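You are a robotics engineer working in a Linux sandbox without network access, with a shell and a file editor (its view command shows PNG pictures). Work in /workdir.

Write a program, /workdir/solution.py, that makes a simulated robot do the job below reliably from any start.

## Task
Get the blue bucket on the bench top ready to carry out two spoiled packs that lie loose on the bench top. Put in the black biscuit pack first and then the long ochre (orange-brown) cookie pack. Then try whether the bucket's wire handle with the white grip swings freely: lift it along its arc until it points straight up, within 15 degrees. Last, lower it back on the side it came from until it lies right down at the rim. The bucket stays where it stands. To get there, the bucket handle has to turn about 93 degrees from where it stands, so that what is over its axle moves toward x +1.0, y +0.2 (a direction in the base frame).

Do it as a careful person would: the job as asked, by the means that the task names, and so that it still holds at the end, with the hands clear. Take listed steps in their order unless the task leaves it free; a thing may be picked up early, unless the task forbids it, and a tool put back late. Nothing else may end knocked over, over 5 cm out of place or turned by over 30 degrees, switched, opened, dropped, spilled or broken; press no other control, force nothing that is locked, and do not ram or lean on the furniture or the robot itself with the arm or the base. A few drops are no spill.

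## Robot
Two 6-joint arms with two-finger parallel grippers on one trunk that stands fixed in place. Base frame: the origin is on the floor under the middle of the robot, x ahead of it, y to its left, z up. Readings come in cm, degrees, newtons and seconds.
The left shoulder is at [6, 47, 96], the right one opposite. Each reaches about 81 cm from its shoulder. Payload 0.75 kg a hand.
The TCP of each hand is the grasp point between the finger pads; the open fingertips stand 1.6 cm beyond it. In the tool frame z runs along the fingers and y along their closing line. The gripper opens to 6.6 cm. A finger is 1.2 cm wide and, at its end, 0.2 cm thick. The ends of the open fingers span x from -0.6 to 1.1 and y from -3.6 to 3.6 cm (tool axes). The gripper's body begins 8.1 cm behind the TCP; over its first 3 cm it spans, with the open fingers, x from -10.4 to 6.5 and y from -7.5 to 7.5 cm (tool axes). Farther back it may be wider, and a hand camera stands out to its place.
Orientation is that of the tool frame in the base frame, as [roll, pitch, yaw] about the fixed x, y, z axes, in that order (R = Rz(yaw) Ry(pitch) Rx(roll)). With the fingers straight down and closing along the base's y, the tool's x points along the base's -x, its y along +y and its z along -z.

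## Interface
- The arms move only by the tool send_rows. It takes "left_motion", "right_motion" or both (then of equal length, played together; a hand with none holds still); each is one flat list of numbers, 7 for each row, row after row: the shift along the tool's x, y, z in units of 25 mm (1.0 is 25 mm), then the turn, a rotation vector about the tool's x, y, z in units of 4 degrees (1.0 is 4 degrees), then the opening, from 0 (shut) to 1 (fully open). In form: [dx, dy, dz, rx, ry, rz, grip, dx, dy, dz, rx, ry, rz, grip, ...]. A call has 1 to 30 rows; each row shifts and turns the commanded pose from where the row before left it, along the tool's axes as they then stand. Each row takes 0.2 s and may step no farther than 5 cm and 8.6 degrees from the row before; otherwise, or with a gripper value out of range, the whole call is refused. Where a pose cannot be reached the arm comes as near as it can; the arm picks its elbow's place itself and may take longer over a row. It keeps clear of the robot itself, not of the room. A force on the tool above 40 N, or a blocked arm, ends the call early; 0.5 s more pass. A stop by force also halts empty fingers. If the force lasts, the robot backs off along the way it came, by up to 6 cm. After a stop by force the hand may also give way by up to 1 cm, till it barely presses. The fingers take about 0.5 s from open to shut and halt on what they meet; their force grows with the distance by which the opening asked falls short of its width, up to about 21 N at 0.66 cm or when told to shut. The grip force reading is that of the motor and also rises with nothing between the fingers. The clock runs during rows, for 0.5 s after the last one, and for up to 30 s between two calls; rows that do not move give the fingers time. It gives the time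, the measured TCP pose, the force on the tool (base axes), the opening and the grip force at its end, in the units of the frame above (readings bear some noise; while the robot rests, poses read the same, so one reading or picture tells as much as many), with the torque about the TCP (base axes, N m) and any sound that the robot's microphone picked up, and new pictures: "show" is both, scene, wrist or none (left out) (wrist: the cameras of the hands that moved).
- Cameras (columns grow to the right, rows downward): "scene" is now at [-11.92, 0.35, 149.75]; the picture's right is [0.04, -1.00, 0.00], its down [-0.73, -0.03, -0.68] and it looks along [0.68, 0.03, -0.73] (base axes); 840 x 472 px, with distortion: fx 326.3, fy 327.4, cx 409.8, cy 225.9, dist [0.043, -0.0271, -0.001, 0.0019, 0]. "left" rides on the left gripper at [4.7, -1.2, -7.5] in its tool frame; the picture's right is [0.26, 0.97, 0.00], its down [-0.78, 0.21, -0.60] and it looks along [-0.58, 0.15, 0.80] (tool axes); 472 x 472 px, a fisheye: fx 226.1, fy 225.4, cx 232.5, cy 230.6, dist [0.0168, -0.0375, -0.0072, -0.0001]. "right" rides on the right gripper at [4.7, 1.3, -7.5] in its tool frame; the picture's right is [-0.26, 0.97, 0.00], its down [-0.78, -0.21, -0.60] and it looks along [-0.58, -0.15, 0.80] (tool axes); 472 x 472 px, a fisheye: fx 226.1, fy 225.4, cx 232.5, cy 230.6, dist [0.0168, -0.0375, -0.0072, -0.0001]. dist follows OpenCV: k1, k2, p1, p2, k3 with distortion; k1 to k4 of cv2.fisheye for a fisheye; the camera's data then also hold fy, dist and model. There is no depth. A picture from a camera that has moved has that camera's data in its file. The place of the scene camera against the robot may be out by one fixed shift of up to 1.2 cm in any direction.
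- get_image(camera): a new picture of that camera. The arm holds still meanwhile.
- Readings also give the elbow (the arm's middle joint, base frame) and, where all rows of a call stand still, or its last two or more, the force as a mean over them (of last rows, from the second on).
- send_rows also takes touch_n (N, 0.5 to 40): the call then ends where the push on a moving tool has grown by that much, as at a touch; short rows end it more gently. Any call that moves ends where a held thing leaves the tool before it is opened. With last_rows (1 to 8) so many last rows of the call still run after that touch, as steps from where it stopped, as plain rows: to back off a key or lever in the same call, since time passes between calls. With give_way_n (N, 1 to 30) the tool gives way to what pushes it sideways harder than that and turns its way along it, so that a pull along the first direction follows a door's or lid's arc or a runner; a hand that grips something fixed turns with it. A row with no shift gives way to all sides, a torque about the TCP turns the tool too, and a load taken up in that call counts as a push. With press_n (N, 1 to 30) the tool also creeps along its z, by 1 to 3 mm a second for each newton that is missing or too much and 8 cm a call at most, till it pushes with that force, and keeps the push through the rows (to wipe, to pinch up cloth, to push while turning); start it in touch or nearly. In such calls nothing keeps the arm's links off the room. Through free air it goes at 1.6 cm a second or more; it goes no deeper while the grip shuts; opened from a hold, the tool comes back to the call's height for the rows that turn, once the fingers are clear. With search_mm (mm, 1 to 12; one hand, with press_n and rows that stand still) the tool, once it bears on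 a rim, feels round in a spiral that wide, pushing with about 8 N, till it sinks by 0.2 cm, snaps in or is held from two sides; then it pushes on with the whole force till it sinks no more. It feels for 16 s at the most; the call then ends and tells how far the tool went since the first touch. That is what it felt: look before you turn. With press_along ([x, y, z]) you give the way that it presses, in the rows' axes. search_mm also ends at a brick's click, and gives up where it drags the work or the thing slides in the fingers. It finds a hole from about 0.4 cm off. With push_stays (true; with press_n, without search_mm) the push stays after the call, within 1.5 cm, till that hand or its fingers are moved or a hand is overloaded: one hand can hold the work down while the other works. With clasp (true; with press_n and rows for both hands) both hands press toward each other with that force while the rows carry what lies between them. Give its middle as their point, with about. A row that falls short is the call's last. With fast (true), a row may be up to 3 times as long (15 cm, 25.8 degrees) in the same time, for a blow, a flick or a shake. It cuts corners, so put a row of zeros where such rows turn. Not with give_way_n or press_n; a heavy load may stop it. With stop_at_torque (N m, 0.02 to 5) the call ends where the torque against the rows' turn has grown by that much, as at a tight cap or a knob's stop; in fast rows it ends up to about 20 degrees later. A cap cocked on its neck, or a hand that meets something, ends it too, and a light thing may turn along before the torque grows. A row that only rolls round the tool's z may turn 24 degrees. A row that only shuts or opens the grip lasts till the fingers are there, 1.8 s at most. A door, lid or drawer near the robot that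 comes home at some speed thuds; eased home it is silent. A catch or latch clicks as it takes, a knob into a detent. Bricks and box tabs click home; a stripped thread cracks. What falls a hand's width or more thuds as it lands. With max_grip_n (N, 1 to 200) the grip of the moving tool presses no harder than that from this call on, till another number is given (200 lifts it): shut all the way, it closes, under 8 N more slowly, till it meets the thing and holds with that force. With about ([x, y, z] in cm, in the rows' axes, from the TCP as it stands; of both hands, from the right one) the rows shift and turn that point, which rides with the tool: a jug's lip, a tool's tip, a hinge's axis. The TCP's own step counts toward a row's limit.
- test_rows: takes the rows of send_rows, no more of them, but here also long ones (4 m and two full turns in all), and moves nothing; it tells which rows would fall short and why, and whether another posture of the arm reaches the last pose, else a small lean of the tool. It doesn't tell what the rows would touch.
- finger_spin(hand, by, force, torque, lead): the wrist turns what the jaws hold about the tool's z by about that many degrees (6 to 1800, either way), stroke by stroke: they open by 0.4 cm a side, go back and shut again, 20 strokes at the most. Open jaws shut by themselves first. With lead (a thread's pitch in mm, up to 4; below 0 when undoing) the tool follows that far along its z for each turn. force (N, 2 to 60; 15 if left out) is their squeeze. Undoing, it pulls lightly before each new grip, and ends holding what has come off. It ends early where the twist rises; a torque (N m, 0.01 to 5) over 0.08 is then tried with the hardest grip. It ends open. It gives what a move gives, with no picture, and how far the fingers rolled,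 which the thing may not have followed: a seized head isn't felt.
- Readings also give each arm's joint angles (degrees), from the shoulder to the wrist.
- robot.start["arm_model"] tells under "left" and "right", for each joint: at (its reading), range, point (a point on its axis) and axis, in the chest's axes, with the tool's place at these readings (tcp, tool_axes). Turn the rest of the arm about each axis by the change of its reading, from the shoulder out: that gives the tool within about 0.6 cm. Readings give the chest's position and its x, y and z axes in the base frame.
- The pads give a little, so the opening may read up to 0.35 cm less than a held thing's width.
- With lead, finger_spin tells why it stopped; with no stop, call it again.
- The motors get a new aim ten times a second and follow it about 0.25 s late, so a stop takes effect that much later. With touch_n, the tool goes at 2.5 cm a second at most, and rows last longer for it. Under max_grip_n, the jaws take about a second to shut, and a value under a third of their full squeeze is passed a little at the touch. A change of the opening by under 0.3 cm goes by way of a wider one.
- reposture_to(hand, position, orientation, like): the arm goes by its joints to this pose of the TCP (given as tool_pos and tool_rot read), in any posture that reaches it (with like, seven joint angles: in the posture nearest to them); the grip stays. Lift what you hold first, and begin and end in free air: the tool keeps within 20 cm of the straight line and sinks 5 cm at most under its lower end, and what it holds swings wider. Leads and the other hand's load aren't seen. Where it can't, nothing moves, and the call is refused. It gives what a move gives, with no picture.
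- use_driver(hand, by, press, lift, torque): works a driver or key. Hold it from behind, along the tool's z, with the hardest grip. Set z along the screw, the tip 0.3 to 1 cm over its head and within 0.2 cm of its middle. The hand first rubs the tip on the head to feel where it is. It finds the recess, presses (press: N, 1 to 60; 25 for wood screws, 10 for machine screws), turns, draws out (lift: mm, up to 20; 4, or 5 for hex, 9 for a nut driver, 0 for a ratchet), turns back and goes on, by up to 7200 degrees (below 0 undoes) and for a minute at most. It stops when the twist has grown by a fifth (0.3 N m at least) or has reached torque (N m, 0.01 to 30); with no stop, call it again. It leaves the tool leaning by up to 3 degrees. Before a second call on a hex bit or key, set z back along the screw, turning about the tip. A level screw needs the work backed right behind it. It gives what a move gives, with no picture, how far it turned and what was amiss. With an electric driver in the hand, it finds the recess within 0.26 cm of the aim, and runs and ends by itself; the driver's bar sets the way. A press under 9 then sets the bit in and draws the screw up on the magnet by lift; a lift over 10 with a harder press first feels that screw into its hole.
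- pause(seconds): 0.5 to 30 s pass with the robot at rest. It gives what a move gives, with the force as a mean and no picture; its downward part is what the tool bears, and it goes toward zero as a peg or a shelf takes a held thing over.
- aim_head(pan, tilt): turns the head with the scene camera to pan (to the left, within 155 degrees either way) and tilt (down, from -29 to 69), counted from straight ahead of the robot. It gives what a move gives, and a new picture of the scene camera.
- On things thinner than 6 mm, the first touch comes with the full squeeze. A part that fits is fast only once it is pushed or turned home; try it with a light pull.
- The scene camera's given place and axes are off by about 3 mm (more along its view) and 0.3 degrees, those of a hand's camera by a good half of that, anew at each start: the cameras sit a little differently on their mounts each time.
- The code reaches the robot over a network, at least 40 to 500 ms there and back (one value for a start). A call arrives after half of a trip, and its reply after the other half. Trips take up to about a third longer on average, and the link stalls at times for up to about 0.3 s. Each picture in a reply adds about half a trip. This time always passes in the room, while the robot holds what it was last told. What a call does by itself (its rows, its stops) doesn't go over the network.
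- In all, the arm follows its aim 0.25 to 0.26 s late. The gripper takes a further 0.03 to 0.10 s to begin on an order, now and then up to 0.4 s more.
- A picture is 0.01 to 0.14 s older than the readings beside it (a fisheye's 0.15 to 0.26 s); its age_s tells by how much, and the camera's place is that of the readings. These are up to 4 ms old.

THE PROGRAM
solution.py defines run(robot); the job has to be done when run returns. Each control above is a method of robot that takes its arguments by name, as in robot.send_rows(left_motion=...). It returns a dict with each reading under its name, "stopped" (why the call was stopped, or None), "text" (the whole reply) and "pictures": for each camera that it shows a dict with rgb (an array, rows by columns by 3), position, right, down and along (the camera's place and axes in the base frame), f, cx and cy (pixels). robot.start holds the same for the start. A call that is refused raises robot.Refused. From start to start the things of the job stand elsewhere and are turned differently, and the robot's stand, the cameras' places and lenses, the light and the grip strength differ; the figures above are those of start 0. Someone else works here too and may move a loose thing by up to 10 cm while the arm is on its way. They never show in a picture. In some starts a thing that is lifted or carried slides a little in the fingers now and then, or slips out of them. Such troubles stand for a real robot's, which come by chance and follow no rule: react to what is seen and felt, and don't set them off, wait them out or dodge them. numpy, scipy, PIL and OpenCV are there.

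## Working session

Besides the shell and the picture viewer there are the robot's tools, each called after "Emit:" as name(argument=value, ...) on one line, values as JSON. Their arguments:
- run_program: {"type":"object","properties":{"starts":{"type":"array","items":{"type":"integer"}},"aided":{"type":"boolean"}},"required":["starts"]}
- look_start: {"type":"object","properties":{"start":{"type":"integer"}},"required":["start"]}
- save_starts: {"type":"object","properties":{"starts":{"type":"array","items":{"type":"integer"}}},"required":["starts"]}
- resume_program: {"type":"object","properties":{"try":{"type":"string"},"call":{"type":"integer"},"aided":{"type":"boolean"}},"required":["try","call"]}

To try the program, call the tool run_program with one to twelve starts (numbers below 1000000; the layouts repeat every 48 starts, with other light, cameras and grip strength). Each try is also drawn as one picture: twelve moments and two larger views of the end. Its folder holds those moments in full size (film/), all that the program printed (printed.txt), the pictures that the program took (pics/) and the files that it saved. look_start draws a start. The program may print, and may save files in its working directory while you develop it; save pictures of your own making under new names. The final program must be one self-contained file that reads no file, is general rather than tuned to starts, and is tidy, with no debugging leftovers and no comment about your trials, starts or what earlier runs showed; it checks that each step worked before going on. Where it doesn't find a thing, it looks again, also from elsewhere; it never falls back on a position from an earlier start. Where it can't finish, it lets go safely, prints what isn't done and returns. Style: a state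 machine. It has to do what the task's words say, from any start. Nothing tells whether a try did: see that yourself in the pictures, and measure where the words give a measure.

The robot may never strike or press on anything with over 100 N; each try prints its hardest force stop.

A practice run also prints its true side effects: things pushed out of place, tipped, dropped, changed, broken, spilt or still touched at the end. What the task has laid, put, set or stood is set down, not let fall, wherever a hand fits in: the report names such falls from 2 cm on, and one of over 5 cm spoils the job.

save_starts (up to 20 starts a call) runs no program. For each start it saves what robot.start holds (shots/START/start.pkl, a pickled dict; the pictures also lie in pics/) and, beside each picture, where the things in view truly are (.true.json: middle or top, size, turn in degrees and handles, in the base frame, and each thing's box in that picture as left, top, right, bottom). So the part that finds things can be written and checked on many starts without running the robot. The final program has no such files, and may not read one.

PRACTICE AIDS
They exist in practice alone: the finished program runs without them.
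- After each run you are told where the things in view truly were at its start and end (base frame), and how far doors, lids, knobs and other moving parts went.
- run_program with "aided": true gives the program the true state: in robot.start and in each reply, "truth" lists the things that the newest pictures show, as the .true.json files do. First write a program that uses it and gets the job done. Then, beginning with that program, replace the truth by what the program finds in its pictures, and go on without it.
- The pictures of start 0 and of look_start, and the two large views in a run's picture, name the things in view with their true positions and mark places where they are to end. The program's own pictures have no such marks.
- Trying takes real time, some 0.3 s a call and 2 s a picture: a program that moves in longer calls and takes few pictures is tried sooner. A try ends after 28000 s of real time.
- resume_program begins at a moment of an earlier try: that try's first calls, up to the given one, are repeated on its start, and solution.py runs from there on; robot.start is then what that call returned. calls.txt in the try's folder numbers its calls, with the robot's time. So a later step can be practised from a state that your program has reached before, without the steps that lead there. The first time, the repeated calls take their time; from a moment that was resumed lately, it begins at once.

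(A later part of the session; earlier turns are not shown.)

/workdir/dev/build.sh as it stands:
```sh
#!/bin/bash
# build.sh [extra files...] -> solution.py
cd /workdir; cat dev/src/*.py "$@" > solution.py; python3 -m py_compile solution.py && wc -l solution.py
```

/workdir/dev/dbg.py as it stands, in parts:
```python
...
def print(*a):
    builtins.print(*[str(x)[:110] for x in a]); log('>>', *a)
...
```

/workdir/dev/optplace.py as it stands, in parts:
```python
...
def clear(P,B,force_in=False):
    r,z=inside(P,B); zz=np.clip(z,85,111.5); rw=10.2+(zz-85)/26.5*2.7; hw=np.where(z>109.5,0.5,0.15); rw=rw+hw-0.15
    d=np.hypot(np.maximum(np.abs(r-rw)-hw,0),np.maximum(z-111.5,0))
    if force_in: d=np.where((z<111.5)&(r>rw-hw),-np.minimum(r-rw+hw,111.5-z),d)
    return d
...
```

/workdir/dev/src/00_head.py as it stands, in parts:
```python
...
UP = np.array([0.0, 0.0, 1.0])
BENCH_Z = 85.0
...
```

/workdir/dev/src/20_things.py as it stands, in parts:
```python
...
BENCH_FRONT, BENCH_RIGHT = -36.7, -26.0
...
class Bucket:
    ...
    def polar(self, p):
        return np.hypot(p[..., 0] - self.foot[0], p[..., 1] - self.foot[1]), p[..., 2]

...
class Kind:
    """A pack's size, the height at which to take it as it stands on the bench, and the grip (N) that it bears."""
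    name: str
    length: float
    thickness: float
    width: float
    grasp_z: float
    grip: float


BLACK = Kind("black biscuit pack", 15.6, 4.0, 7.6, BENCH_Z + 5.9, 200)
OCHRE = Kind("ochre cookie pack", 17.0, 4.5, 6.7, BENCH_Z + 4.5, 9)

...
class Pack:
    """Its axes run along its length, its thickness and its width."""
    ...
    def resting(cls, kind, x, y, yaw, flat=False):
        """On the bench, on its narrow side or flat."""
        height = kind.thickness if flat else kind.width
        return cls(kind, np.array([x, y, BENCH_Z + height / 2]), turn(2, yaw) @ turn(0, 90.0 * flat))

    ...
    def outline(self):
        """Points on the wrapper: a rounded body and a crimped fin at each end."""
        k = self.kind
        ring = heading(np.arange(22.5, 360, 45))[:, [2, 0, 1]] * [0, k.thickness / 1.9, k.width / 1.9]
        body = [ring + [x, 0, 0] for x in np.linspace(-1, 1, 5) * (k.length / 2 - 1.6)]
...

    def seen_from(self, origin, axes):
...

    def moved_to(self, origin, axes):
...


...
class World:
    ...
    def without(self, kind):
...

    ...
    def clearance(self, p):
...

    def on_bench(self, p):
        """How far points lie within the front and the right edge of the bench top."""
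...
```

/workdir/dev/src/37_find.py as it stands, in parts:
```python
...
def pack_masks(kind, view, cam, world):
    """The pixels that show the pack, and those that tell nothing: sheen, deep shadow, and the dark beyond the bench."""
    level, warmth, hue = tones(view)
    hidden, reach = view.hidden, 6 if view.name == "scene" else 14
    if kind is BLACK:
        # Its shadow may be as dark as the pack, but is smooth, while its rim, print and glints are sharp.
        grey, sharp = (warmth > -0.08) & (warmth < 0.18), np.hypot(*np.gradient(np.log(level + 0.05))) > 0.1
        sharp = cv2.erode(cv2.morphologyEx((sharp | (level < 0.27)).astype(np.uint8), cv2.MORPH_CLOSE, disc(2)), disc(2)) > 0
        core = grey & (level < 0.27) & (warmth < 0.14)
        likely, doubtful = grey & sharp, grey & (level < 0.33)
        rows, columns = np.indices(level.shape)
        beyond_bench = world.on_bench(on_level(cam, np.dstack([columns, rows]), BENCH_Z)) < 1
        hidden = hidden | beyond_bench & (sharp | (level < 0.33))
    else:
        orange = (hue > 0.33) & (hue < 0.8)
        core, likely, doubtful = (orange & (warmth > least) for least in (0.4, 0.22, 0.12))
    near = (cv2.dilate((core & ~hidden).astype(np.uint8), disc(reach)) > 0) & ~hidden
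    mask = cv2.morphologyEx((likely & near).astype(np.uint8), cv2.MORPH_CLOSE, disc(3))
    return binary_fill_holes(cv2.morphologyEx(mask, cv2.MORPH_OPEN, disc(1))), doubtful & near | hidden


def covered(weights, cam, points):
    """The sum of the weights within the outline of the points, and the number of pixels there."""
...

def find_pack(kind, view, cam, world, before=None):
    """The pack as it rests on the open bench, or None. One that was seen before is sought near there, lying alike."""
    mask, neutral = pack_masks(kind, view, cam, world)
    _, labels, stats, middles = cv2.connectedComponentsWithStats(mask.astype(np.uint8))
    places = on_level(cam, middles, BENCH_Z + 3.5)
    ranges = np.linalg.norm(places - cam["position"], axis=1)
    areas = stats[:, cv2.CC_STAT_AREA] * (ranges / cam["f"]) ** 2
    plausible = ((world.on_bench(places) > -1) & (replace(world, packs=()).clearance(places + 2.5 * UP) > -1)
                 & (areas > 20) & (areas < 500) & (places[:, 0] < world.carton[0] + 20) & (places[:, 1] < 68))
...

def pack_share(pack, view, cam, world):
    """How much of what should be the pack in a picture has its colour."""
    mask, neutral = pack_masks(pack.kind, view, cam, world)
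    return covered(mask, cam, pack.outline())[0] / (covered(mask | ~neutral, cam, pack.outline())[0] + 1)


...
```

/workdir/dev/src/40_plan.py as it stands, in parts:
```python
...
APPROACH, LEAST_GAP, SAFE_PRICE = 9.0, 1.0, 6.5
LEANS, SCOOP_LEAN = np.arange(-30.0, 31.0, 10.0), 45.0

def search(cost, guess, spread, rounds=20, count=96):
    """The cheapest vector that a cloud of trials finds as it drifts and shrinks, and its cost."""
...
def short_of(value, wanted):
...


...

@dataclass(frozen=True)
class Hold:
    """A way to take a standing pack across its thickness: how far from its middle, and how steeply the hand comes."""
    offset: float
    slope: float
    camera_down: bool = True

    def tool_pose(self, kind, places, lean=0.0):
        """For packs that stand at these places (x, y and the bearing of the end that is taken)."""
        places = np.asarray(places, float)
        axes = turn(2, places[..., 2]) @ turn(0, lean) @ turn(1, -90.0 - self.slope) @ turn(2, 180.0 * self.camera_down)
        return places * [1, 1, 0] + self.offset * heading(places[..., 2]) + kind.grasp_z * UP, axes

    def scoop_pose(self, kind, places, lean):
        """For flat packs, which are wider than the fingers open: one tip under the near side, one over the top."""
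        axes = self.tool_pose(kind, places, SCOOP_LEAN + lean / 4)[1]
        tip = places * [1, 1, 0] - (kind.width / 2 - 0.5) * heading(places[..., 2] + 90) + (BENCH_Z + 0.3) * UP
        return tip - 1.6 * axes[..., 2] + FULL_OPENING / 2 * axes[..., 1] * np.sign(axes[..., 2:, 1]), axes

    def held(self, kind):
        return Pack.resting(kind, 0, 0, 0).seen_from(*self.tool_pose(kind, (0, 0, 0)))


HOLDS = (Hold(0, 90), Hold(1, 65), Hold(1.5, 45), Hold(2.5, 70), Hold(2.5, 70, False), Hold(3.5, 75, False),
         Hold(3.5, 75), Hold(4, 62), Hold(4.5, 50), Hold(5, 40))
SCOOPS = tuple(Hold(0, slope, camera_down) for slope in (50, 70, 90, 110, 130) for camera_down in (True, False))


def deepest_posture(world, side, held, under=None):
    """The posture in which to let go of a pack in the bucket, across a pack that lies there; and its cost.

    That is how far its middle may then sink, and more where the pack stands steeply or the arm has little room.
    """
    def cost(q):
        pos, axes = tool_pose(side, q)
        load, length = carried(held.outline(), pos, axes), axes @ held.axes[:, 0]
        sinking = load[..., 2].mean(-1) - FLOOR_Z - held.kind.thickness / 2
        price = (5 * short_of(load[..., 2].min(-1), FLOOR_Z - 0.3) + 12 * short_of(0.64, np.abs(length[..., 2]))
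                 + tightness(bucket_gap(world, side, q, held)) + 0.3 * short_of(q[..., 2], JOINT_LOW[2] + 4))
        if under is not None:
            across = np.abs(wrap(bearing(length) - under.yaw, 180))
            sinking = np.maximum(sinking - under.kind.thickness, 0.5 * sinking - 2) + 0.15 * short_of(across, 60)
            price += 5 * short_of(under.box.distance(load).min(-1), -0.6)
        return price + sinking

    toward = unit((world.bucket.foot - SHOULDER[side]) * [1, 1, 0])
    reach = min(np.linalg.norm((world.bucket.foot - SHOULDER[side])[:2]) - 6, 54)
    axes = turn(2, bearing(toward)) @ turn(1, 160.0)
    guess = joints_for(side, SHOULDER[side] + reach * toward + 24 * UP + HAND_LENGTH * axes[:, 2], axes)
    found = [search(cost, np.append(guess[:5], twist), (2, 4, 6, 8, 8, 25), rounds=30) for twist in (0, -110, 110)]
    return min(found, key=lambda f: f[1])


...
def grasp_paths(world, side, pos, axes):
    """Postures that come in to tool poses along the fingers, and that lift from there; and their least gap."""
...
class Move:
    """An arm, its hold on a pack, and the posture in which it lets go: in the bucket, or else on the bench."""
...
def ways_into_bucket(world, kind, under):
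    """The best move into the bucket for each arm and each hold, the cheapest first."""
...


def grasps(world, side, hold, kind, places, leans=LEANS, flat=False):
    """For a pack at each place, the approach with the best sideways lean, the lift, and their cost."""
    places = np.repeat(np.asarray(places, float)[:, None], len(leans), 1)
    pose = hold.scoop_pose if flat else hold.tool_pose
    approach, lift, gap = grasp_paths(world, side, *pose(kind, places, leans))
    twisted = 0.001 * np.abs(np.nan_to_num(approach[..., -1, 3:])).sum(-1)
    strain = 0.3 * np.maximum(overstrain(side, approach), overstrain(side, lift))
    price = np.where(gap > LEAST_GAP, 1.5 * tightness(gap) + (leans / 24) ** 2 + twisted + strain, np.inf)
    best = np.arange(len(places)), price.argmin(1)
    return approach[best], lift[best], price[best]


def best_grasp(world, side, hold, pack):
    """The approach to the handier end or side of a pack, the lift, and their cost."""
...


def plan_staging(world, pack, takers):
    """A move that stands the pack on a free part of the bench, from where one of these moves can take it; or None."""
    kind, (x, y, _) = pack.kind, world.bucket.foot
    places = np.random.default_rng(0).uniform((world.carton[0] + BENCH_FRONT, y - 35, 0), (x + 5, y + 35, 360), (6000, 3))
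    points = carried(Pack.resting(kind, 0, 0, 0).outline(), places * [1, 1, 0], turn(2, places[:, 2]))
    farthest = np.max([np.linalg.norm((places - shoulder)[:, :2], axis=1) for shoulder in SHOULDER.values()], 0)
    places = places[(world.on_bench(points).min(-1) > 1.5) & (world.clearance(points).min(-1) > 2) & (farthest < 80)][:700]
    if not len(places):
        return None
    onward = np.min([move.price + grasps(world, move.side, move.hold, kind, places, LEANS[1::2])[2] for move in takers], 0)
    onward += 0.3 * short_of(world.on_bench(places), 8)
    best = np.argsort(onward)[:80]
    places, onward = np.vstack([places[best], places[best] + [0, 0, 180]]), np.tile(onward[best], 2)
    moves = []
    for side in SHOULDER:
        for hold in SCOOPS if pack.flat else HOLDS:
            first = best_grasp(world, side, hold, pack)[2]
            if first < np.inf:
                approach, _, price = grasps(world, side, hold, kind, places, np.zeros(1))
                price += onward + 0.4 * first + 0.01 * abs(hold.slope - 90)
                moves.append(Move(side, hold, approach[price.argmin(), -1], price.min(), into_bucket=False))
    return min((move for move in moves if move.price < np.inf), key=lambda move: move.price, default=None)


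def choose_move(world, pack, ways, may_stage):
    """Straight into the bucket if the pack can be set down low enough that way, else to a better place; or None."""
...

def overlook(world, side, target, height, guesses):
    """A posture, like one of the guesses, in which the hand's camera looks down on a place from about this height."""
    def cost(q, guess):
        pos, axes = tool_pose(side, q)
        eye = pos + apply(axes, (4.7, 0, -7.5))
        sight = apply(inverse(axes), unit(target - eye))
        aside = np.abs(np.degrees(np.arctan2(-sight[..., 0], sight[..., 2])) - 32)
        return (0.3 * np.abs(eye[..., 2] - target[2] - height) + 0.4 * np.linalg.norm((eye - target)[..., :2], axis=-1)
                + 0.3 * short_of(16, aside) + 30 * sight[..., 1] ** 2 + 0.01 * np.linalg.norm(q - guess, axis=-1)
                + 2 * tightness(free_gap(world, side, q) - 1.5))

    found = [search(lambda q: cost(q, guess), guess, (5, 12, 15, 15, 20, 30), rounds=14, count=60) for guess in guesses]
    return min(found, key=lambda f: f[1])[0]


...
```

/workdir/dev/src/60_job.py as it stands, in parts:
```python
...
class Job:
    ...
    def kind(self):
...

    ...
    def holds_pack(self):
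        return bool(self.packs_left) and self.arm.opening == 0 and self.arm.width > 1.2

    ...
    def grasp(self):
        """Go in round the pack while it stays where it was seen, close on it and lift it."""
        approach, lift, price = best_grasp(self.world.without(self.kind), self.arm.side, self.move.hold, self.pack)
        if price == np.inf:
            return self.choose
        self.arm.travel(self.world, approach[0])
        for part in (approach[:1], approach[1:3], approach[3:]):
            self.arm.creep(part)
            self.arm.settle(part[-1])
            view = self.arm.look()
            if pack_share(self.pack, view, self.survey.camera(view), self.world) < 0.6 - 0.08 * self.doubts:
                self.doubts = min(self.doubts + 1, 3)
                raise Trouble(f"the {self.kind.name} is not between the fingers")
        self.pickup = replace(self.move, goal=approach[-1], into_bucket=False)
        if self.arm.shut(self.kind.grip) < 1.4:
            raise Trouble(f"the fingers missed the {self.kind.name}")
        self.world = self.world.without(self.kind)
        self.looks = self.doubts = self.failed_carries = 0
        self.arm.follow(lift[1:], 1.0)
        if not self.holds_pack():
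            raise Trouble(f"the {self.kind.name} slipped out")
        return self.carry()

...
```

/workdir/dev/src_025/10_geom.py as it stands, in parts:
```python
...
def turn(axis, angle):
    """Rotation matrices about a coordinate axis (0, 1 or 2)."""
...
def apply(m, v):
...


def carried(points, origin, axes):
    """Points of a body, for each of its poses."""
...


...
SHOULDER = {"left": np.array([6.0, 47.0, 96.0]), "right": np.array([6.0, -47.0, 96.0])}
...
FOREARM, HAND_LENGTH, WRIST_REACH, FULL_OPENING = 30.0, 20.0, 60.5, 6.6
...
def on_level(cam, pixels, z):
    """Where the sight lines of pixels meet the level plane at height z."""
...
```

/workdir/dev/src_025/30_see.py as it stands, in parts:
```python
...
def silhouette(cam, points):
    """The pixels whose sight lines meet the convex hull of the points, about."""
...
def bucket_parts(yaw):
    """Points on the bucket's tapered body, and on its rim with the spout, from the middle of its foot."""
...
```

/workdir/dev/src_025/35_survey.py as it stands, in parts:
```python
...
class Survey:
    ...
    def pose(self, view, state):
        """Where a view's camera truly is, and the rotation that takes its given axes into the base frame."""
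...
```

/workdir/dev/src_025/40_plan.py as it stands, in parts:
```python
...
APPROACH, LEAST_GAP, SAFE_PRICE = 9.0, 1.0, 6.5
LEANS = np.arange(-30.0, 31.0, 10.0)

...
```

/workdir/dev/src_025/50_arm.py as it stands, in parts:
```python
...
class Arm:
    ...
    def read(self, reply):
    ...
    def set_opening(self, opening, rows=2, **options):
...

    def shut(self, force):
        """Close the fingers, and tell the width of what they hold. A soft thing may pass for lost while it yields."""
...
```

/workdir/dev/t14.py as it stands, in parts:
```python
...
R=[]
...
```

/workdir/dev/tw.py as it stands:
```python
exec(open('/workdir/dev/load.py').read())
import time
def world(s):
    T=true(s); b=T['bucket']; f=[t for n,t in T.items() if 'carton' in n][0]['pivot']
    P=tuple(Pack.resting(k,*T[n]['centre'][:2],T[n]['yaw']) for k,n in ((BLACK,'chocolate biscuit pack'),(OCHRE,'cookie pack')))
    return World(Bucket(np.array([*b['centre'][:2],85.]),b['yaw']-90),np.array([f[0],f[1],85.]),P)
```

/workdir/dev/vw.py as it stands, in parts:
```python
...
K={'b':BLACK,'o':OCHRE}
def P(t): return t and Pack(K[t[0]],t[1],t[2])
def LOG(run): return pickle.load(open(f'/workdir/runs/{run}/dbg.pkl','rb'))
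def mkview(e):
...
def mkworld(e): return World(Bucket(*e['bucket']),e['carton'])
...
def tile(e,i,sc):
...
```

View /workdir/dev/z.png

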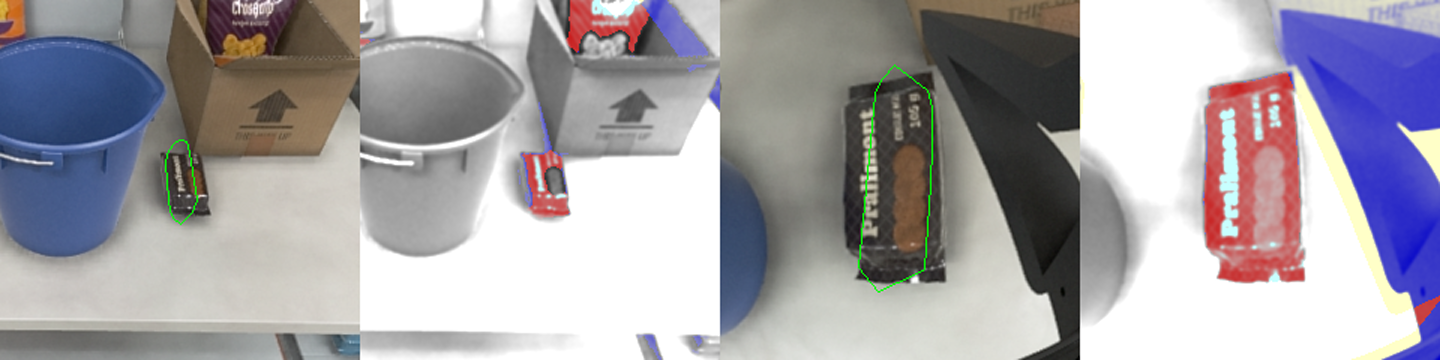

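```bash
cd /workdir; python3 - <<'E'
p='dev/src/37_find.py'; s=open(p).read()
a=s.index('def find_pack'); b=s.index('def pack_share')
s=s[:a]+'''def fit_pack(kind, weights, cam, near, flat):
    """The place and turn at which a standing or a flat pack covers the most weight, and that weight."""
    def cost(trials):
        return [-covered(weights, cam, Pack.resting(kind, *trial, flat).outline())[0] for trial in trials]

    starts = [(*near[:2], yaw) for yaw in range(0, 180, 15)]
    found, price = search(cost, starts[np.argmin(cost(starts))], (1.2, 1.2, 10), rounds=12, count=48)
    return Pack.resting(kind, *found, flat), -price


def find_pack(kind, view, cam, world, before=None):
    """The pack as it rests on the open bench, or None. One that was seen before is sought near there."""
    mask, neutral = pack_masks(kind, view, cam, world)
    _, labels, stats, middles = cv2.connectedComponentsWithStats(mask.astype(np.uint8))
    places = on_level(cam, middles, BENCH_Z + 3.5)
    areas = stats[:, cv2.CC_STAT_AREA] * (np.linalg.norm(places - cam["position"], axis=1) / cam["f"]) ** 2
    plausible = ((world.on_bench(places) > -1) & (replace(world, packs=()).clearance(places - 2.5 * UP) > -1)
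                 & (areas > 20) & (areas < 500) & (places[:, 0] < world.carton[0] + 20) & (places[:, 1] < 68))
    bucket = silhouette(cam, world.bucket.foot + np.vstack(bucket_parts(0.0))) > 0
    best, best_fit = None, 0.22
    for blob in np.flatnonzero(plausible[1:]) + 1:
        behind = np.linalg.norm((places[blob] - cam["position"])[:2]) > world.bucket.polar(cam["position"])[0]
        weights = np.where(mask, 1.0, (neutral | bucket & behind) - 1.0)
        fits = [fit_pack(kind, weights, cam, places[blob], flat) for flat in (False, True)]
        pack, total = fits[int(fits[1][1] > 1.12 * fits[0][1])]
        inside, area = covered(labels == blob, cam, pack.outline())
        fit = (total - 0.5 * min(stats[blob, cv2.CC_STAT_AREA] - inside, area)) / area
        if before is not None:
            fit -= 0.04 * short_of(11, np.linalg.norm(pack.centre - before.centre))
        if fit > best_fit:
            best, best_fit = pack, fit
    return best


'''+s[b:]
s=s.replace("likely, doubtful = grey & sharp, grey & (level < 0.33)","likely, doubtful = grey & sharp, (warmth > -0.08) & (level < 0.33)")
open(p,'w').write(s)
E
cat > dev/t43.py <<'E'
# flat/standing ratio in all logged find views
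import sys; A=sys.argv[1:]; sys.argv=sys.argv[:1]
exec(open('/workdir/dev/vw.py').read())
_f=fit_pack; L=[]
def fit_pack(*a): r=_f(*a); L.append(r); return r
for pre in A:
  for f in sorted(glob.glob('runs/%s*/dbg.pkl'%pre)):
    r=f.split('/')[1]; V=LOG(r).get('views',[]); o=[r]
    for i,e in enumerate(V):
        if e['tag']=='find' and e['carton'] is not None and not (r=='025_start4' and 17<i<33):
            L.clear(); p=find_pack(K[e['kind']],mkview(e),e['cam'],mkworld(e),P(e.get('before')))
            k=[j for j,x in enumerate(L) if x[0] is p]
            o+=['%d%s%s'%(i,e['name'][0],e['kind'])+(' %.2f'%(L[k[0]//2*2+1][1]/L[k[0]//2*2][1]) if k else ' None')+('/%d'%(len(L)//2) if len(L)>2 else '')]
    print(*o,sep=' | ',flush=True)
E
export OMP_NUM_THREADS=1; python3 dev/t14.py 2 & python3 dev/t43.py 025 026; wait
```

```text
025_start30 | 2sb 0.31 | 3so 0.96 | 4lb 0.88 | 5lb 0.74 | 10so 0.96 | 11so 0.96 | 12so 0.96 | 13so 0.96 | 14so 0.96 | 15so 0.96 | 16so 0.96 | 17so 0.97 | 18so 0.96 | 19so 0.96 | 20so 0.96 | 21so 0.96
025_start34 | 2sb 0.36 | 3so 1.04 | 4rb 0.83 | 9so 1.04 | 10lo 0.55 | 14ro 0.50
025_start4 | 2sb 0.65 | 3so 0.87 | 4rb 0.60 | 8sb 0.66 | 9so 0.88 | 10rb 0.50 | 14rb 0.92 | 15rb 0.71 | 16rb 0.96 | 17rb 0.70/2 | 33rb 0.78 | 37sb 0.84 | 38so 0.87 | 39rb 0.87 | 44so 0.88 | 45ro 0.61 | 47so 0.90 | 48ro 0.54 | 49lo 0.68 | 53ro 0.60
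025_start8 | 2sb 1.01 | 3so 0.86 | 4rb 0.48 | 7sb 1.00 | 8so 0.89 | 9rb 0.55 | 13lb 0.46 | 18so 0.88 | 19lo 0.61
026_start19 | 2sb 1.20/2 | 3so 1.11 | 4rb 1.27
5 o [-0.24  1.17 11.14  0.  ] [45.5 26.5]
30 b [ 1.21 -0.29  2.83  0.  ] [ 33.8 -20.4]
[ 0.16 -0.08  0.18  0.  ] [0.53 0.44 3.13 0.  ]
```

```bash
cd /workdir; dev/build.sh dev/dbg.py dev/e13.py
```

```text
1882 solution.py
```

Emit:
resume_program(try="022_start19", call=48, aided=true)

```text
start 19: the program ran to its end; ended at 480 s after 174 calls; force stops 0; side effects: none; picture: runs/027_start19/film.png
truly, at the start (base frame, cm): chocolate biscuit pack middle [47.6, -19.6, 88.7], turned 12.0 degrees; bucket middle [48.6, 1.6, 98.2], turned 177.0 degrees; cookie pack middle [34.9, 30.3, 88.3], turned -102.0 degrees; bucket handle middle [49.4, 14.8, 108.8], turned to 93.0 degrees (shut 93.0, open -93.0); stock carton left flap middle [58.8, -37.0, 108.6], turned to 52.3 degrees (shut -90.0, open 60.0); clear key middle [69.0, 49.5, 93.3], slid to -0.0 (shut 0.0, open 0.3)
truly, at the end (base frame, cm): chocolate biscuit pack middle [34.7, -16.5, 87.2]; bucket middle [48.6, 1.6, 98.2], turned 177.0 degrees; cookie pack middle [34.9, 30.3, 88.3], turned -102.0 degrees; bucket handle middle [49.4, 14.8, 108.8], turned to 93.0 degrees (shut 93.0, open -93.0); stock carton left flap middle [58.8, -37.0, 108.6], turned to 52.3 degrees (shut -90.0, open 60.0)
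truly, parts that move: bucket handle turns from 93 (shut) to -93 (open) degrees: 93 at the start, 93 to 93 on the way, 93 at the end; stock carton left flap turns from -90 (shut) to 60 (open) degrees: 52.3 at the start, 52.3 to 52.3 on the way, 52.3 at the end; clear key slides from 0 (shut) to 3 (open) mm: -0 at the start, -0 to -0 on the way, -0 at the end; stock carton back flap turns from -90 (shut) to 60 (open) degrees: 38.2 at the start, 38.2 to 38.2 on the way, 38.2 at the end; stock carton front flap turns from -90 (shut) to 60 (open) degrees: 55.4 at the start, 55.4 to 55.4 on the way, 55.4 at the end
Trouble in grasp: the fingers missed the black biscuit pack
Trouble in set_down: the black biscuit pack slipped out
Trouble in grasp: the fingers missed the black biscuit pack
Trouble in set_down: the black biscuit pack slipped out
```

```bash
cd /workdir; cat runs/027_start19/log.txt | cut -c1-220 | tail -n +5
```

```text
calibrate t180 cpu7 r [ 29.5 -47.  116.3] w 0.0 (array([-0.8, -2.6,  2.2,  1.6, -0.8,  0.4,  0.1,  0.7]), Bucket(foot=array([48.59,  1.52, 85.  ]), yaw=np.float64(87.0)))
locate t180 cpu2 r [ 29.5 -47.  116.3] w 0.0 (array([ 53.5 , -21.13]), 172, np.True_)
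choose t180 cpu33 r [ 29.5 -47.  116.3] w 0.0 ('right', Hold(offset=0, slope=110, camera_down=True), 6.0, False)
   seen (array([ 52.73, -20.49]), -3, np.True_)
reach t222 cpu2 r [ 54.  -19.4  96.1] w 6.59 (array([ 52.73, -20.49]), -3, np.True_)
   share 0.93
   share 0.93
   share 0.77
  SNAP open [ 52.19 -22.46  89.21] w 6.48 {'centre': [54.7, -19.6, 87.4], 'size': None, 'yaw': None, 'tilt': None, 'foot_top_z': None, 'top_z': 89.7}
   shut 1.91 23.1 [ 52.2  -22.59  88.81]
  SNAP shut [ 52.2  -22.59  88.8 ] w 1.91 {'centre': [54.9, -19.6, 87.4], 'size': None, 'yaw': None, 'tilt': None, 'foot_top_z': None, 'top_z': 90.1}
  SNAP lifted [ 52.05 -22.38  93.34] w 1.84 {'centre': [54.7, -19.2, 91.6], 'size': None, 'yaw': None, 'tilt': None, 'foot_top_z': None, 'top_z': 94.5}
grasp t252 cpu1 r [ 52.1 -22.4  93.3] w 1.84 
  SNAP down [ 33.65 -17.64  91.67] w 1.48 {'centre': [32.1, -16.6, 88.5], 'size': None, 'yaw': None, 'tilt': None, 'foot_top_z': None, 'top_z': 92.0}
   release at [ 33.65 -17.64  91.67] err [ 0.14 -0.09  0.77] w 1.48 planned COM [ 33.67 -17.63  89.57]
      TRUE held scene ('chocol', ([32.1, -16.6, 88.5], 92.0, None)) ('bucket', ([48.6, 1.6, 98.2], None, 177.0)) ('cookie', ([34.9, 30.3, 88.3], None, -102.0)) ('bucket', 93.0)
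      TRUE held right ('chocol', ([32.1, -16.6, 88.5], 92.0, None)) ('bucket', ([48.6, 1.6, 98.2], None, 177.0)) ('cookie', ([34.9, 30.3, 88.3], None, -102.0)) ('bucket', 93.0)
  SNAP let go [ 33.66 -17.64  91.64] w 4.57 {'centre': [32.3, -16.6, 87.2], 'size': None, 'yaw': None, 'tilt': None, 'foot_top_z': None, 'top_z': 89.4}
set_down t277 cpu1 r [ 35.5 -20.2 100.2] w 6.59 
choose t135 cpu0 l [ 29.7  46.7 115.4] w 6.59 ('left', Hold(offset=4.5, slope=50, camera_down=True), 5.3, True)
   seen (array([ 32.8 , -17.12]), 135, np.True_)
reach t293 cpu2 l [ 31.6 -19.8 101.9] w 6.59 (array([ 32.8 , -17.12]), 135, np.True_)
choose t280 cpu19 r [ 30.6 -47.  116.6] w 6.59 ('right', Hold(offset=0, slope=110, camera_down=True), 5.9, False)
   seen (array([ 32.96, -17.17]), 133, np.True_)
reach t331 cpu1 r [ 34.9 -17.5 101.3] w 6.59 (array([ 32.96, -17.17]), 133, np.True_)
   share 0.89
   share 0.91
   share 0.78
  SNAP open [ 31.15 -18.07  88.72] w 6.37 {'centre': [33.9, -15.7, 87.2], 'size': None, 'yaw': None, 'tilt': None, 'foot_top_z': None, 'top_z': 89.5}
   shut 1.33 22.0 [ 31.33 -18.91  88.28]
  SNAP shut [ 31.31 -18.9   88.32] w 1.3 {'centre': [33.8, -16.0, 87.3], 'size': None, 'yaw': None, 'tilt': None, 'foot_top_z': None, 'top_z': 89.8}
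grasp t354 cpu1 r [ 31.3 -18.9  88.3] w 1.3 
>> Trouble in grasp: the fingers missed the black biscuit pack
  SNAP lifted [ 26.42 -20.46  93.64] w 0.9 {'centre': [29.0, -17.3, 92.3], 'size': None, 'yaw': None, 'tilt': None, 'foot_top_z': None, 'top_z': 96.0}
recover t359 cpu0 r [ 26.4 -20.5  93.6] w 0.9 
set_down t374 cpu1 r [ 33.7 -17.8  91.7] w 0.94 
>> Trouble in set_down: the black biscuit pack slipped out
recover t380 cpu0 r [ 35.2 -20.   99.4] w 6.55 
locate t383 cpu2 r [ 30.5 -47.3 116.5] w 6.55 (array([ 32.11, -18.27]), 145, np.True_)
choose t383 cpu10 r [ 30.5 -47.3 116.5] w 6.55 ('right', Hold(offset=0, slope=70, camera_down=False), 5.9, False)
   seen (array([ 31.85, -18.46]), 143, np.True_)
reach t402 cpu1 r [ 32.1 -17.2 101. ] w 6.55 (array([ 31.85, -18.46]), 143, np.True_)
   share 0.80
   share 0.82
   share 0.75
  SNAP open [ 31.2  -20.36  89.14] w 6.3 {'centre': [32.6, -17.5, 87.4], 'size': None, 'yaw': None, 'tilt': None, 'foot_top_z': None, 'top_z': 90.1}
   shut 1.26 24.1 [ 30.82 -20.52  88.37]
  SNAP shut [ 30.79 -20.52  88.36] w 1.26 {'centre': [32.8, -17.2, 87.5], 'size': None, 'yaw': None, 'tilt': None, 'foot_top_z': None, 'top_z': 90.3}
grasp t430 cpu1 r [ 30.8 -20.5  88.4] w 1.26 
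>> Trouble in grasp: the fingers missed the black biscuit pack
  SNAP lifted [ 29.93 -25.86  93.53] w 1.22 {'centre': [32.2, -22.9, 92.5], 'size': None, 'yaw': None, 'tilt': None, 'foot_top_z': None, 'top_z': 95.9}
recover t435 cpu0 r [ 29.9 -25.9  93.5] w 1.22 
set_down t442 cpu0 r [ 33.7 -17.8  91.9] w 1.15 
>> Trouble in set_down: the black biscuit pack slipped out
recover t449 cpu0 r [ 35.2 -20.1  99.4] w 6.55 
locate t452 cpu2 r [ 30.5 -47.4 116.6] w 6.55 (array([ 34.78, -16.39]), 130, np.True_)
choose t452 cpu17 r [ 30.5 -47.4 116.6] w 6.55 ('right', Hold(offset=0, slope=110, camera_down=True), 5.9, False)
   seen (array([ 33.84, -15.86]), 129, np.True_)
reach t480 cpu1 r [ 34.2 -18.8 101.7] w 6.55 (array([ 33.84, -15.86]), 129, np.True_)
```

```bash
cd /workdir; ls runs/027_start19
python3 - <<'E'
import cv2
im=cv2.imread('/workdir/runs/027_start19/snaps.png'); print(im.shape); cv2.imwrite('/workdir/dev/z.png',im[:,:354*5])
E
```

```text
calls.txt
dbg.pkl
film
film.png
log.txt
pics
printed.txt
snaps.png
solution.py
(708, 3894, 3)
```

View /workdir/dev/z.png

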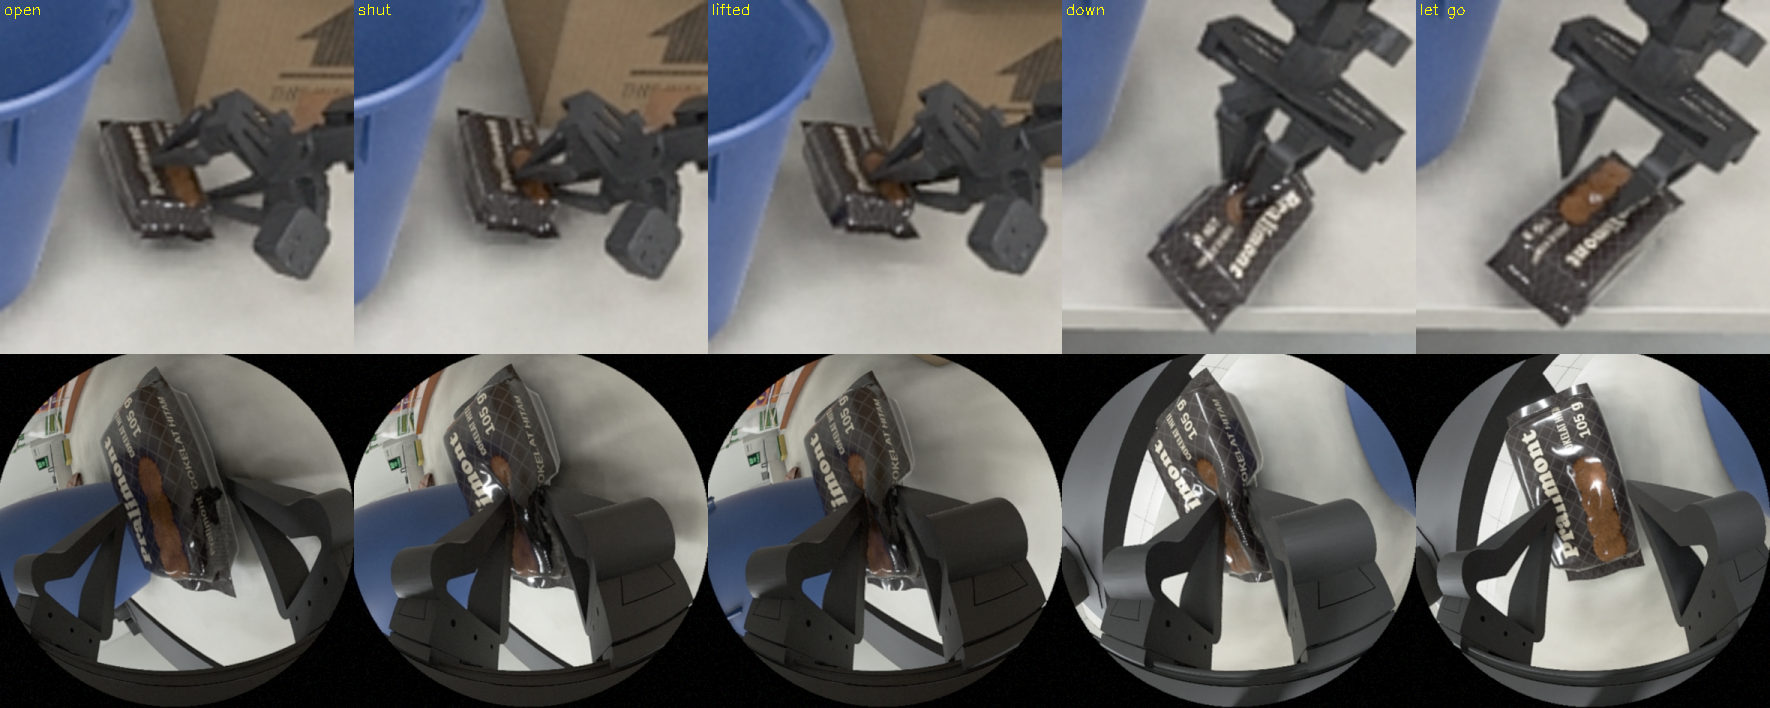

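```bash
cd /workdir; cat > dev/sub.py <<'E'
def sub(p,*pairs):
    p='/workdir/dev/src/'+p; s=open(p).read()
    for a,b in zip(pairs[::2],pairs[1::2]):
        assert s.count(a)==1,(p,a,s.count(a)); s=s.replace(a,b)
    open(p,'w').write(s)
def cut(p,a,b,new):
    p='/workdir/dev/src/'+p; s=open(p).read(); i=s.index(a); j=s.index(b,i) if b else len(s); open(p,'w').write(s[:i]+new+s[j:])
E
python3 - <<'E'
exec(open('/workdir/dev/sub.py').read())
cut('40_plan.py','@dataclass(frozen=True)\nclass Hold','def deepest_posture','''@dataclass(frozen=True)
class Hold:
    """A way to take a standing pack across its thickness: how far from its middle, and how steeply the hand comes."""
    offset: float
    slope: float
    camera_down: bool = True

    def axes(self, lean):
        return turn(0, lean) @ turn(1, -90.0 - self.slope) @ turn(2, 180.0 * self.camera_down)

    def on_pack(self, kind, lean, flat):
        """The tool's pose in the pack's own axes."""
        return np.array([self.offset, 0, kind.grasp_height - kind.width / 2]), self.axes(lean)

    def tool_pose(self, kind, places, lean=0.0, flat=False):
        """For packs that rest at these places (x, y and the bearing of the end that is taken)."""
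        pack, (pos, axes) = Pack.resting(kind, 0, 0, 0, flat), self.on_pack(kind, lean, flat)
        yaw = turn(2, places[..., 2])
        return places * [1, 1, 0] + pack.centre + apply(yaw @ pack.axes, pos), yaw @ pack.axes @ axes

    def held(self, kind):
        return Pack.resting(kind, 0, 0, 0).seen_from(*self.tool_pose(kind, np.zeros(3)))


class Scoop(Hold):
    """A flat pack is wider than the fingers open. It is pinched across a long edge, and stood up by a quarter turn."""

    def on_pack(self, kind, lean, flat):
        axes = self.axes(lean / 4 - 45.0)
        lower_tip = np.array([self.offset, 0.3 - kind.thickness / 2, kind.width / 2 + (-0.3 if flat else 0.4)])
        return lower_tip - 1.6 * axes[..., 2] + FULL_OPENING / 2 * axes[..., 1] * np.sign(axes[..., 1:2, 1]), axes


HOLDS = (Hold(0, 90), Hold(1, 65), Hold(1.5, 45), Hold(2.5, 70), Hold(2.5, 70, False), Hold(3.5, 75, False),
         Hold(3.5, 75), Hold(4, 62), Hold(4.5, 50), Hold(5, 40))
SCOOPS = tuple(Scoop(0, slope, camera_down) for slope in (50, 70, 90, 110, 130) for camera_down in (True, False))


''')
sub('40_plan.py','LEANS, SCOOP_LEAN = np.arange(-30.0, 31.0, 10.0), 45.0','LEANS = np.arange(-30.0, 31.0, 10.0)',
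'''    pose = hold.scoop_pose if flat else hold.tool_pose
    approach, lift, gap = grasp_paths(world, side, *pose(kind, places, leans))
''','''    approach, lift, gap = grasp_paths(world, side, *hold.tool_pose(kind, places, leans, flat))
''')
sub('20_things.py','    grasp_z: float','    grasp_height: float','BENCH_Z + 5.9, 200','5.9, 200','BENCH_Z + 4.5, 9','4.5, 9')
sub('60_job.py','self.arm.width > 1.2','self.arm.width > 0.5',
'''        if self.arm.shut(self.kind.grip) < 1.4:
''','''        if self.arm.shut(self.kind.grip) < (0.8 if self.pack.flat else 1.4):
            self.arm.set_opening(FULL_OPENING, rows=6)
''')
E
cat > dev/t44.py <<'E'
exec(open('/workdir/dev/tw.py').read())
def hs(m): return '%s(%g,%g%s)%.1f'%(m.side[0].upper(),m.hold.offset,m.hold.slope,'' if m.hold.camera_down else ',F',m.price)
h=SCOOPS[4]; print(h.tool_pose(BLACK,np.zeros(3),0.,True),h.tool_pose(BLACK,np.zeros(3)),HOLDS[-1].tool_pose(BLACK,np.zeros(3)))
for s in map(int,sys.argv[1:]):
    W0=world(s); o=[s]; t=time.time()
    for pack in W0.packs:
        W=W0.without(pack.kind); pack=Pack.resting(pack.kind,*pack.centre[:2],pack.yaw,True); ways=ways_into_bucket(W,pack.kind,None)
        m=choose_move(W,pack,ways,True)
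        if m is None: o+=['| NONE']; continue
        p=m.hold.held(pack.kind).moved_to(*tool_pose(m.side,m.goal)); a,l,g=best_grasp(W,m.side,m.hold,pack)
        o+=['|',hs(ways[0]),hs(m),'g%.1f'%g,p.centre.round(),int(p.yaw),l[-1].round(),m.goal.round()]
    print(*o,'%ds'%(time.time()-t),flush=True)
E
export OMP_NUM_THREADS=1; python3 dev/t44.py 19 4 13 > /tmp/a & python3 dev/t44.py 26 0 27 > /tmp/b; wait; cat /tmp/a; tail -3 /tmp/b
```

```text
(array([-0.  , -2.3 , 88.76]), array([[ 1.  ,  0.  , -0.  ],
       [ 0.  , -0.71,  0.71],
       [ 0.  , -0.71, -0.71]])) (array([-0.  ,  1.76, 91.8 ]), array([[ 1.  ,  0.  , -0.  ],
       [ 0.  , -0.71, -0.71],
       [-0.  ,  0.71, -0.71]])) (array([ 5. ,  0. , 90.9]), array([[ 0.64,  0.  , -0.77],
       [ 0.  , -1.  ,  0.  ],
       [-0.77, -0.  , -0.64]]))
19 | L(4.5,50)5.3 R(0,110)5.8 g0.3 [ 35. -15.  89.] 142 [ 16.  16. 107.  61.  47. 152.] [ 30.   4. 128.  75.  36.  -0.] | L(5,40)5.6 L(0,90,F)6.0 g0.1 [39. 19. 88.] 34 [-45. -21. 148.  63.  26.   5.] [-33.   1. 133. -79.  16.   4.] 58s
4 | R(5,40)6.0 R(0,90,F)6.4 g0.1 [35.  4. 89.] 82 [ 14.   4. 122.  57.  22.  15.] [ 76.  46.  57. -46.  76.   5.] | R(5,40)6.6 L(0,90,F)6.9 g0.1 [41. 16. 88.] 37 [-58.  -3. 130.  61.  42. -11.] [-36.   6. 126. -72.  13.  -7.] 48s
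13 | R(4.5,50)5.1 R(0,90)5.5 g0.1 [ 36. -25.  89.] -157 [ 68.  -5. 133. -61.  44.  12.] [ 12.  13. 113.  47.  72. -34.] | R(4.5,50)5.3 L(0,90)5.6 g0.5 [38.  8. 88.] 58 [-48.  38.  66.  38.  95. 153.] [-60.  14. 115.  64.  22.   6.] 66s
26 | L(5,40)5.7 R(0,110)6.1 g0.3 [ 40. -20.  89.] 125 [ 14.  18. 103.  61.  37. 162.] [ 25.   2. 131.  81.  28.   2.] | L(5,40)5.9 L(0,90)6.3 g0.2 [45. 23. 88.] 71 [ 13.  23.  93. -44.  80.  27.] [-38.   6. 126.  72.  14.   4.] 42s
0 | NONE | NONE 37s
27 | L(0,90)3.2 L(0,50,F)4.7 g1.3 [32. 27. 89.] -4 [-81.  50.  51.  58.  53.  43.] [-12.  25. 103. -39.  96.  21.] | L(3.5,75)3.6 L(0,90,F)3.8 g0.2 [32. 25. 88.] -39 [-10.  20.  98.  23. 101. -61.] [-15.  15. 113. -41.  78.  43.] 68s
```

```bash
cd /workdir; python3 - <<'E'
exec(open('/workdir/dev/sub.py').read())
cut('40_plan.py','def plan_staging','def overlook','''def free_places(world, kind):
    """Places round the bucket where a pack can stand clear of everything."""
    x, y, _ = world.bucket.foot
    low, high = (world.carton[0] + BENCH_FRONT, y - 40, 0), (x + 5, y + 40, 360)
    places = np.random.default_rng(0).uniform(low, high, (6000, 3))
    points = carried(Pack.resting(kind, 0, 0, 0).outline(), places * [1, 1, 0], turn(2, places[:, 2]))
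    return places[(world.on_bench(points).min(-1) > 1.5) & (world.clearance(points).min(-1) > 2)][:900]


def plan_staging(world, pack, takers):
    """A move that stands the pack on a free part of the bench, from where one of these moves can take it; or None."""
    kind, places, moves = pack.kind, free_places(world, pack.kind), []
    onward = np.min([move.price + grasps(world, move.side, move.hold, kind, places, LEANS[1::2])[2]
                     for move in takers], 0) + 0.3 * short_of(world.on_bench(places), 8)
    for side, shoulder in SHOULDER.items():
        best = np.argsort(onward + 10 * (np.linalg.norm((places - shoulder)[:, :2], axis=1) > 75))[:80]
        both_ends = np.vstack([places[best], places[best] + [0, 0, 180]])
        for hold in SCOOPS if pack.flat else HOLDS:
            first = best_grasp(world, side, hold, pack)[2]
            if first < np.inf:
                approach, _, price = grasps(world, side, hold, kind, both_ends, np.zeros(1))
                price += np.tile(onward[best], 2) + 0.4 * first + 0.01 * abs(hold.slope - 90)
                moves.append(Move(side, hold, approach[price.argmin(), -1], price.min(), into_bucket=False))
    return min((move for move in moves if move.price < np.inf), key=lambda move: move.price, default=None)


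def choose_move(world, pack, ways, may_stage):
    """Straight into the bucket if the pack can be set down low enough that way, else to a better place; or None."""
    good = [move for move in ways if move.price <= max(SAFE_PRICE, ways[0].price + 0.6)]
    if pack.flat:
        from_above = [replace(ways[0], side=side, hold=HOLDS[0]) for side in SHOULDER]
        return plan_staging(world, pack, good[:5]) or plan_staging(world, pack, from_above)
    priced = [(move.price + best_grasp(world, move.side, move.hold, pack)[2], move) for move in ways]
    reachable = [move for price, move in sorted(priced, key=lambda p: p[0]) if price < np.inf]
    direct = next((move for move in reachable if move in good), None)
    if direct is None and may_stage:
        direct = plan_staging(world, pack, good[:5])
    return direct or next(iter(reachable), None)


''')
E
export OMP_NUM_THREADS=1; python3 dev/t44.py 0 | tail -1; (python3 dev/t33.py $(seq 0 2 22) > /tmp/a & python3 dev/t33.py $(seq 1 2 23) > /tmp/b; wait; python3 dev/t33.py $(seq 24 2 35) >> /tmp/a & python3 dev/t33.py $(seq 25 2 35) >> /tmp/b; wait) > /dev/null 2>&1 &
dev/build.sh dev/dbg.py dev/e13.py
```

```text
0 | L(3.5,75)3.8 R(0,90,F)4.1 g0.1 [ 44. -31.  89.] 24 [ 23.  -4. 132.  64.  28.   2.] [ 44.  24.  95. -42.  81.  34.] | L(3.5,75)4.1 L(0,70)4.7 g0.2 [43. 44. 88.] 159 [  3.  31.  82. -43.  91.  52.] [-29.   4. 132.  68.  50. -49.] 110s
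1895 solution.py
```

Emit:
resume_program(try="022_start19", call=48, aided=true)

```text
start 19: the program ran to its end; ended at 308 s after 89 calls; force stops 0; side effects: none; picture: runs/028_start19/film.png
truly, at the start (base frame, cm): chocolate biscuit pack middle [47.6, -19.6, 88.7], turned 12.0 degrees; bucket middle [48.6, 1.6, 98.2], turned 177.0 degrees; cookie pack middle [34.9, 30.3, 88.3], turned -102.0 degrees; bucket handle middle [49.4, 14.8, 108.8], turned to 93.0 degrees (shut 93.0, open -93.0); stock carton left flap middle [58.8, -37.0, 108.6], turned to 52.3 degrees (shut -90.0, open 60.0); clear key middle [69.0, 49.5, 93.3], slid to -0.0 (shut 0.0, open 0.3)
truly, at the end (base frame, cm): chocolate biscuit pack middle [33.2, -18.6, 88.7]; bucket middle [48.6, 1.6, 98.2], turned 177.0 degrees; cookie pack middle [34.9, 30.3, 88.3], turned -102.0 degrees; bucket handle middle [49.4, 14.8, 108.8], turned to 93.0 degrees (shut 93.0, open -93.0); stock carton left flap middle [58.8, -37.0, 108.6], turned to 52.3 degrees (shut -90.0, open 60.0)
truly, parts that move: bucket handle turns from 93 (shut) to -93 (open) degrees: 93 at the start, 93 to 93 on the way, 93 at the end; stock carton left flap turns from -90 (shut) to 60 (open) degrees: 52.3 at the start, 52.3 to 52.3 on the way, 52.3 at the end; clear key slides from 0 (shut) to 3 (open) mm: -0 at the start, -0 to -0 on the way, -0 at the end; stock carton back flap turns from -90 (shut) to 60 (open) degrees: 38.2 at the start, 38.2 to 38.2 on the way, 38.2 at the end; stock carton front flap turns from -90 (shut) to 60 (open) degrees: 55.4 at the start, 55.4 to 55.4 on the way, 55.4 at the end
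```

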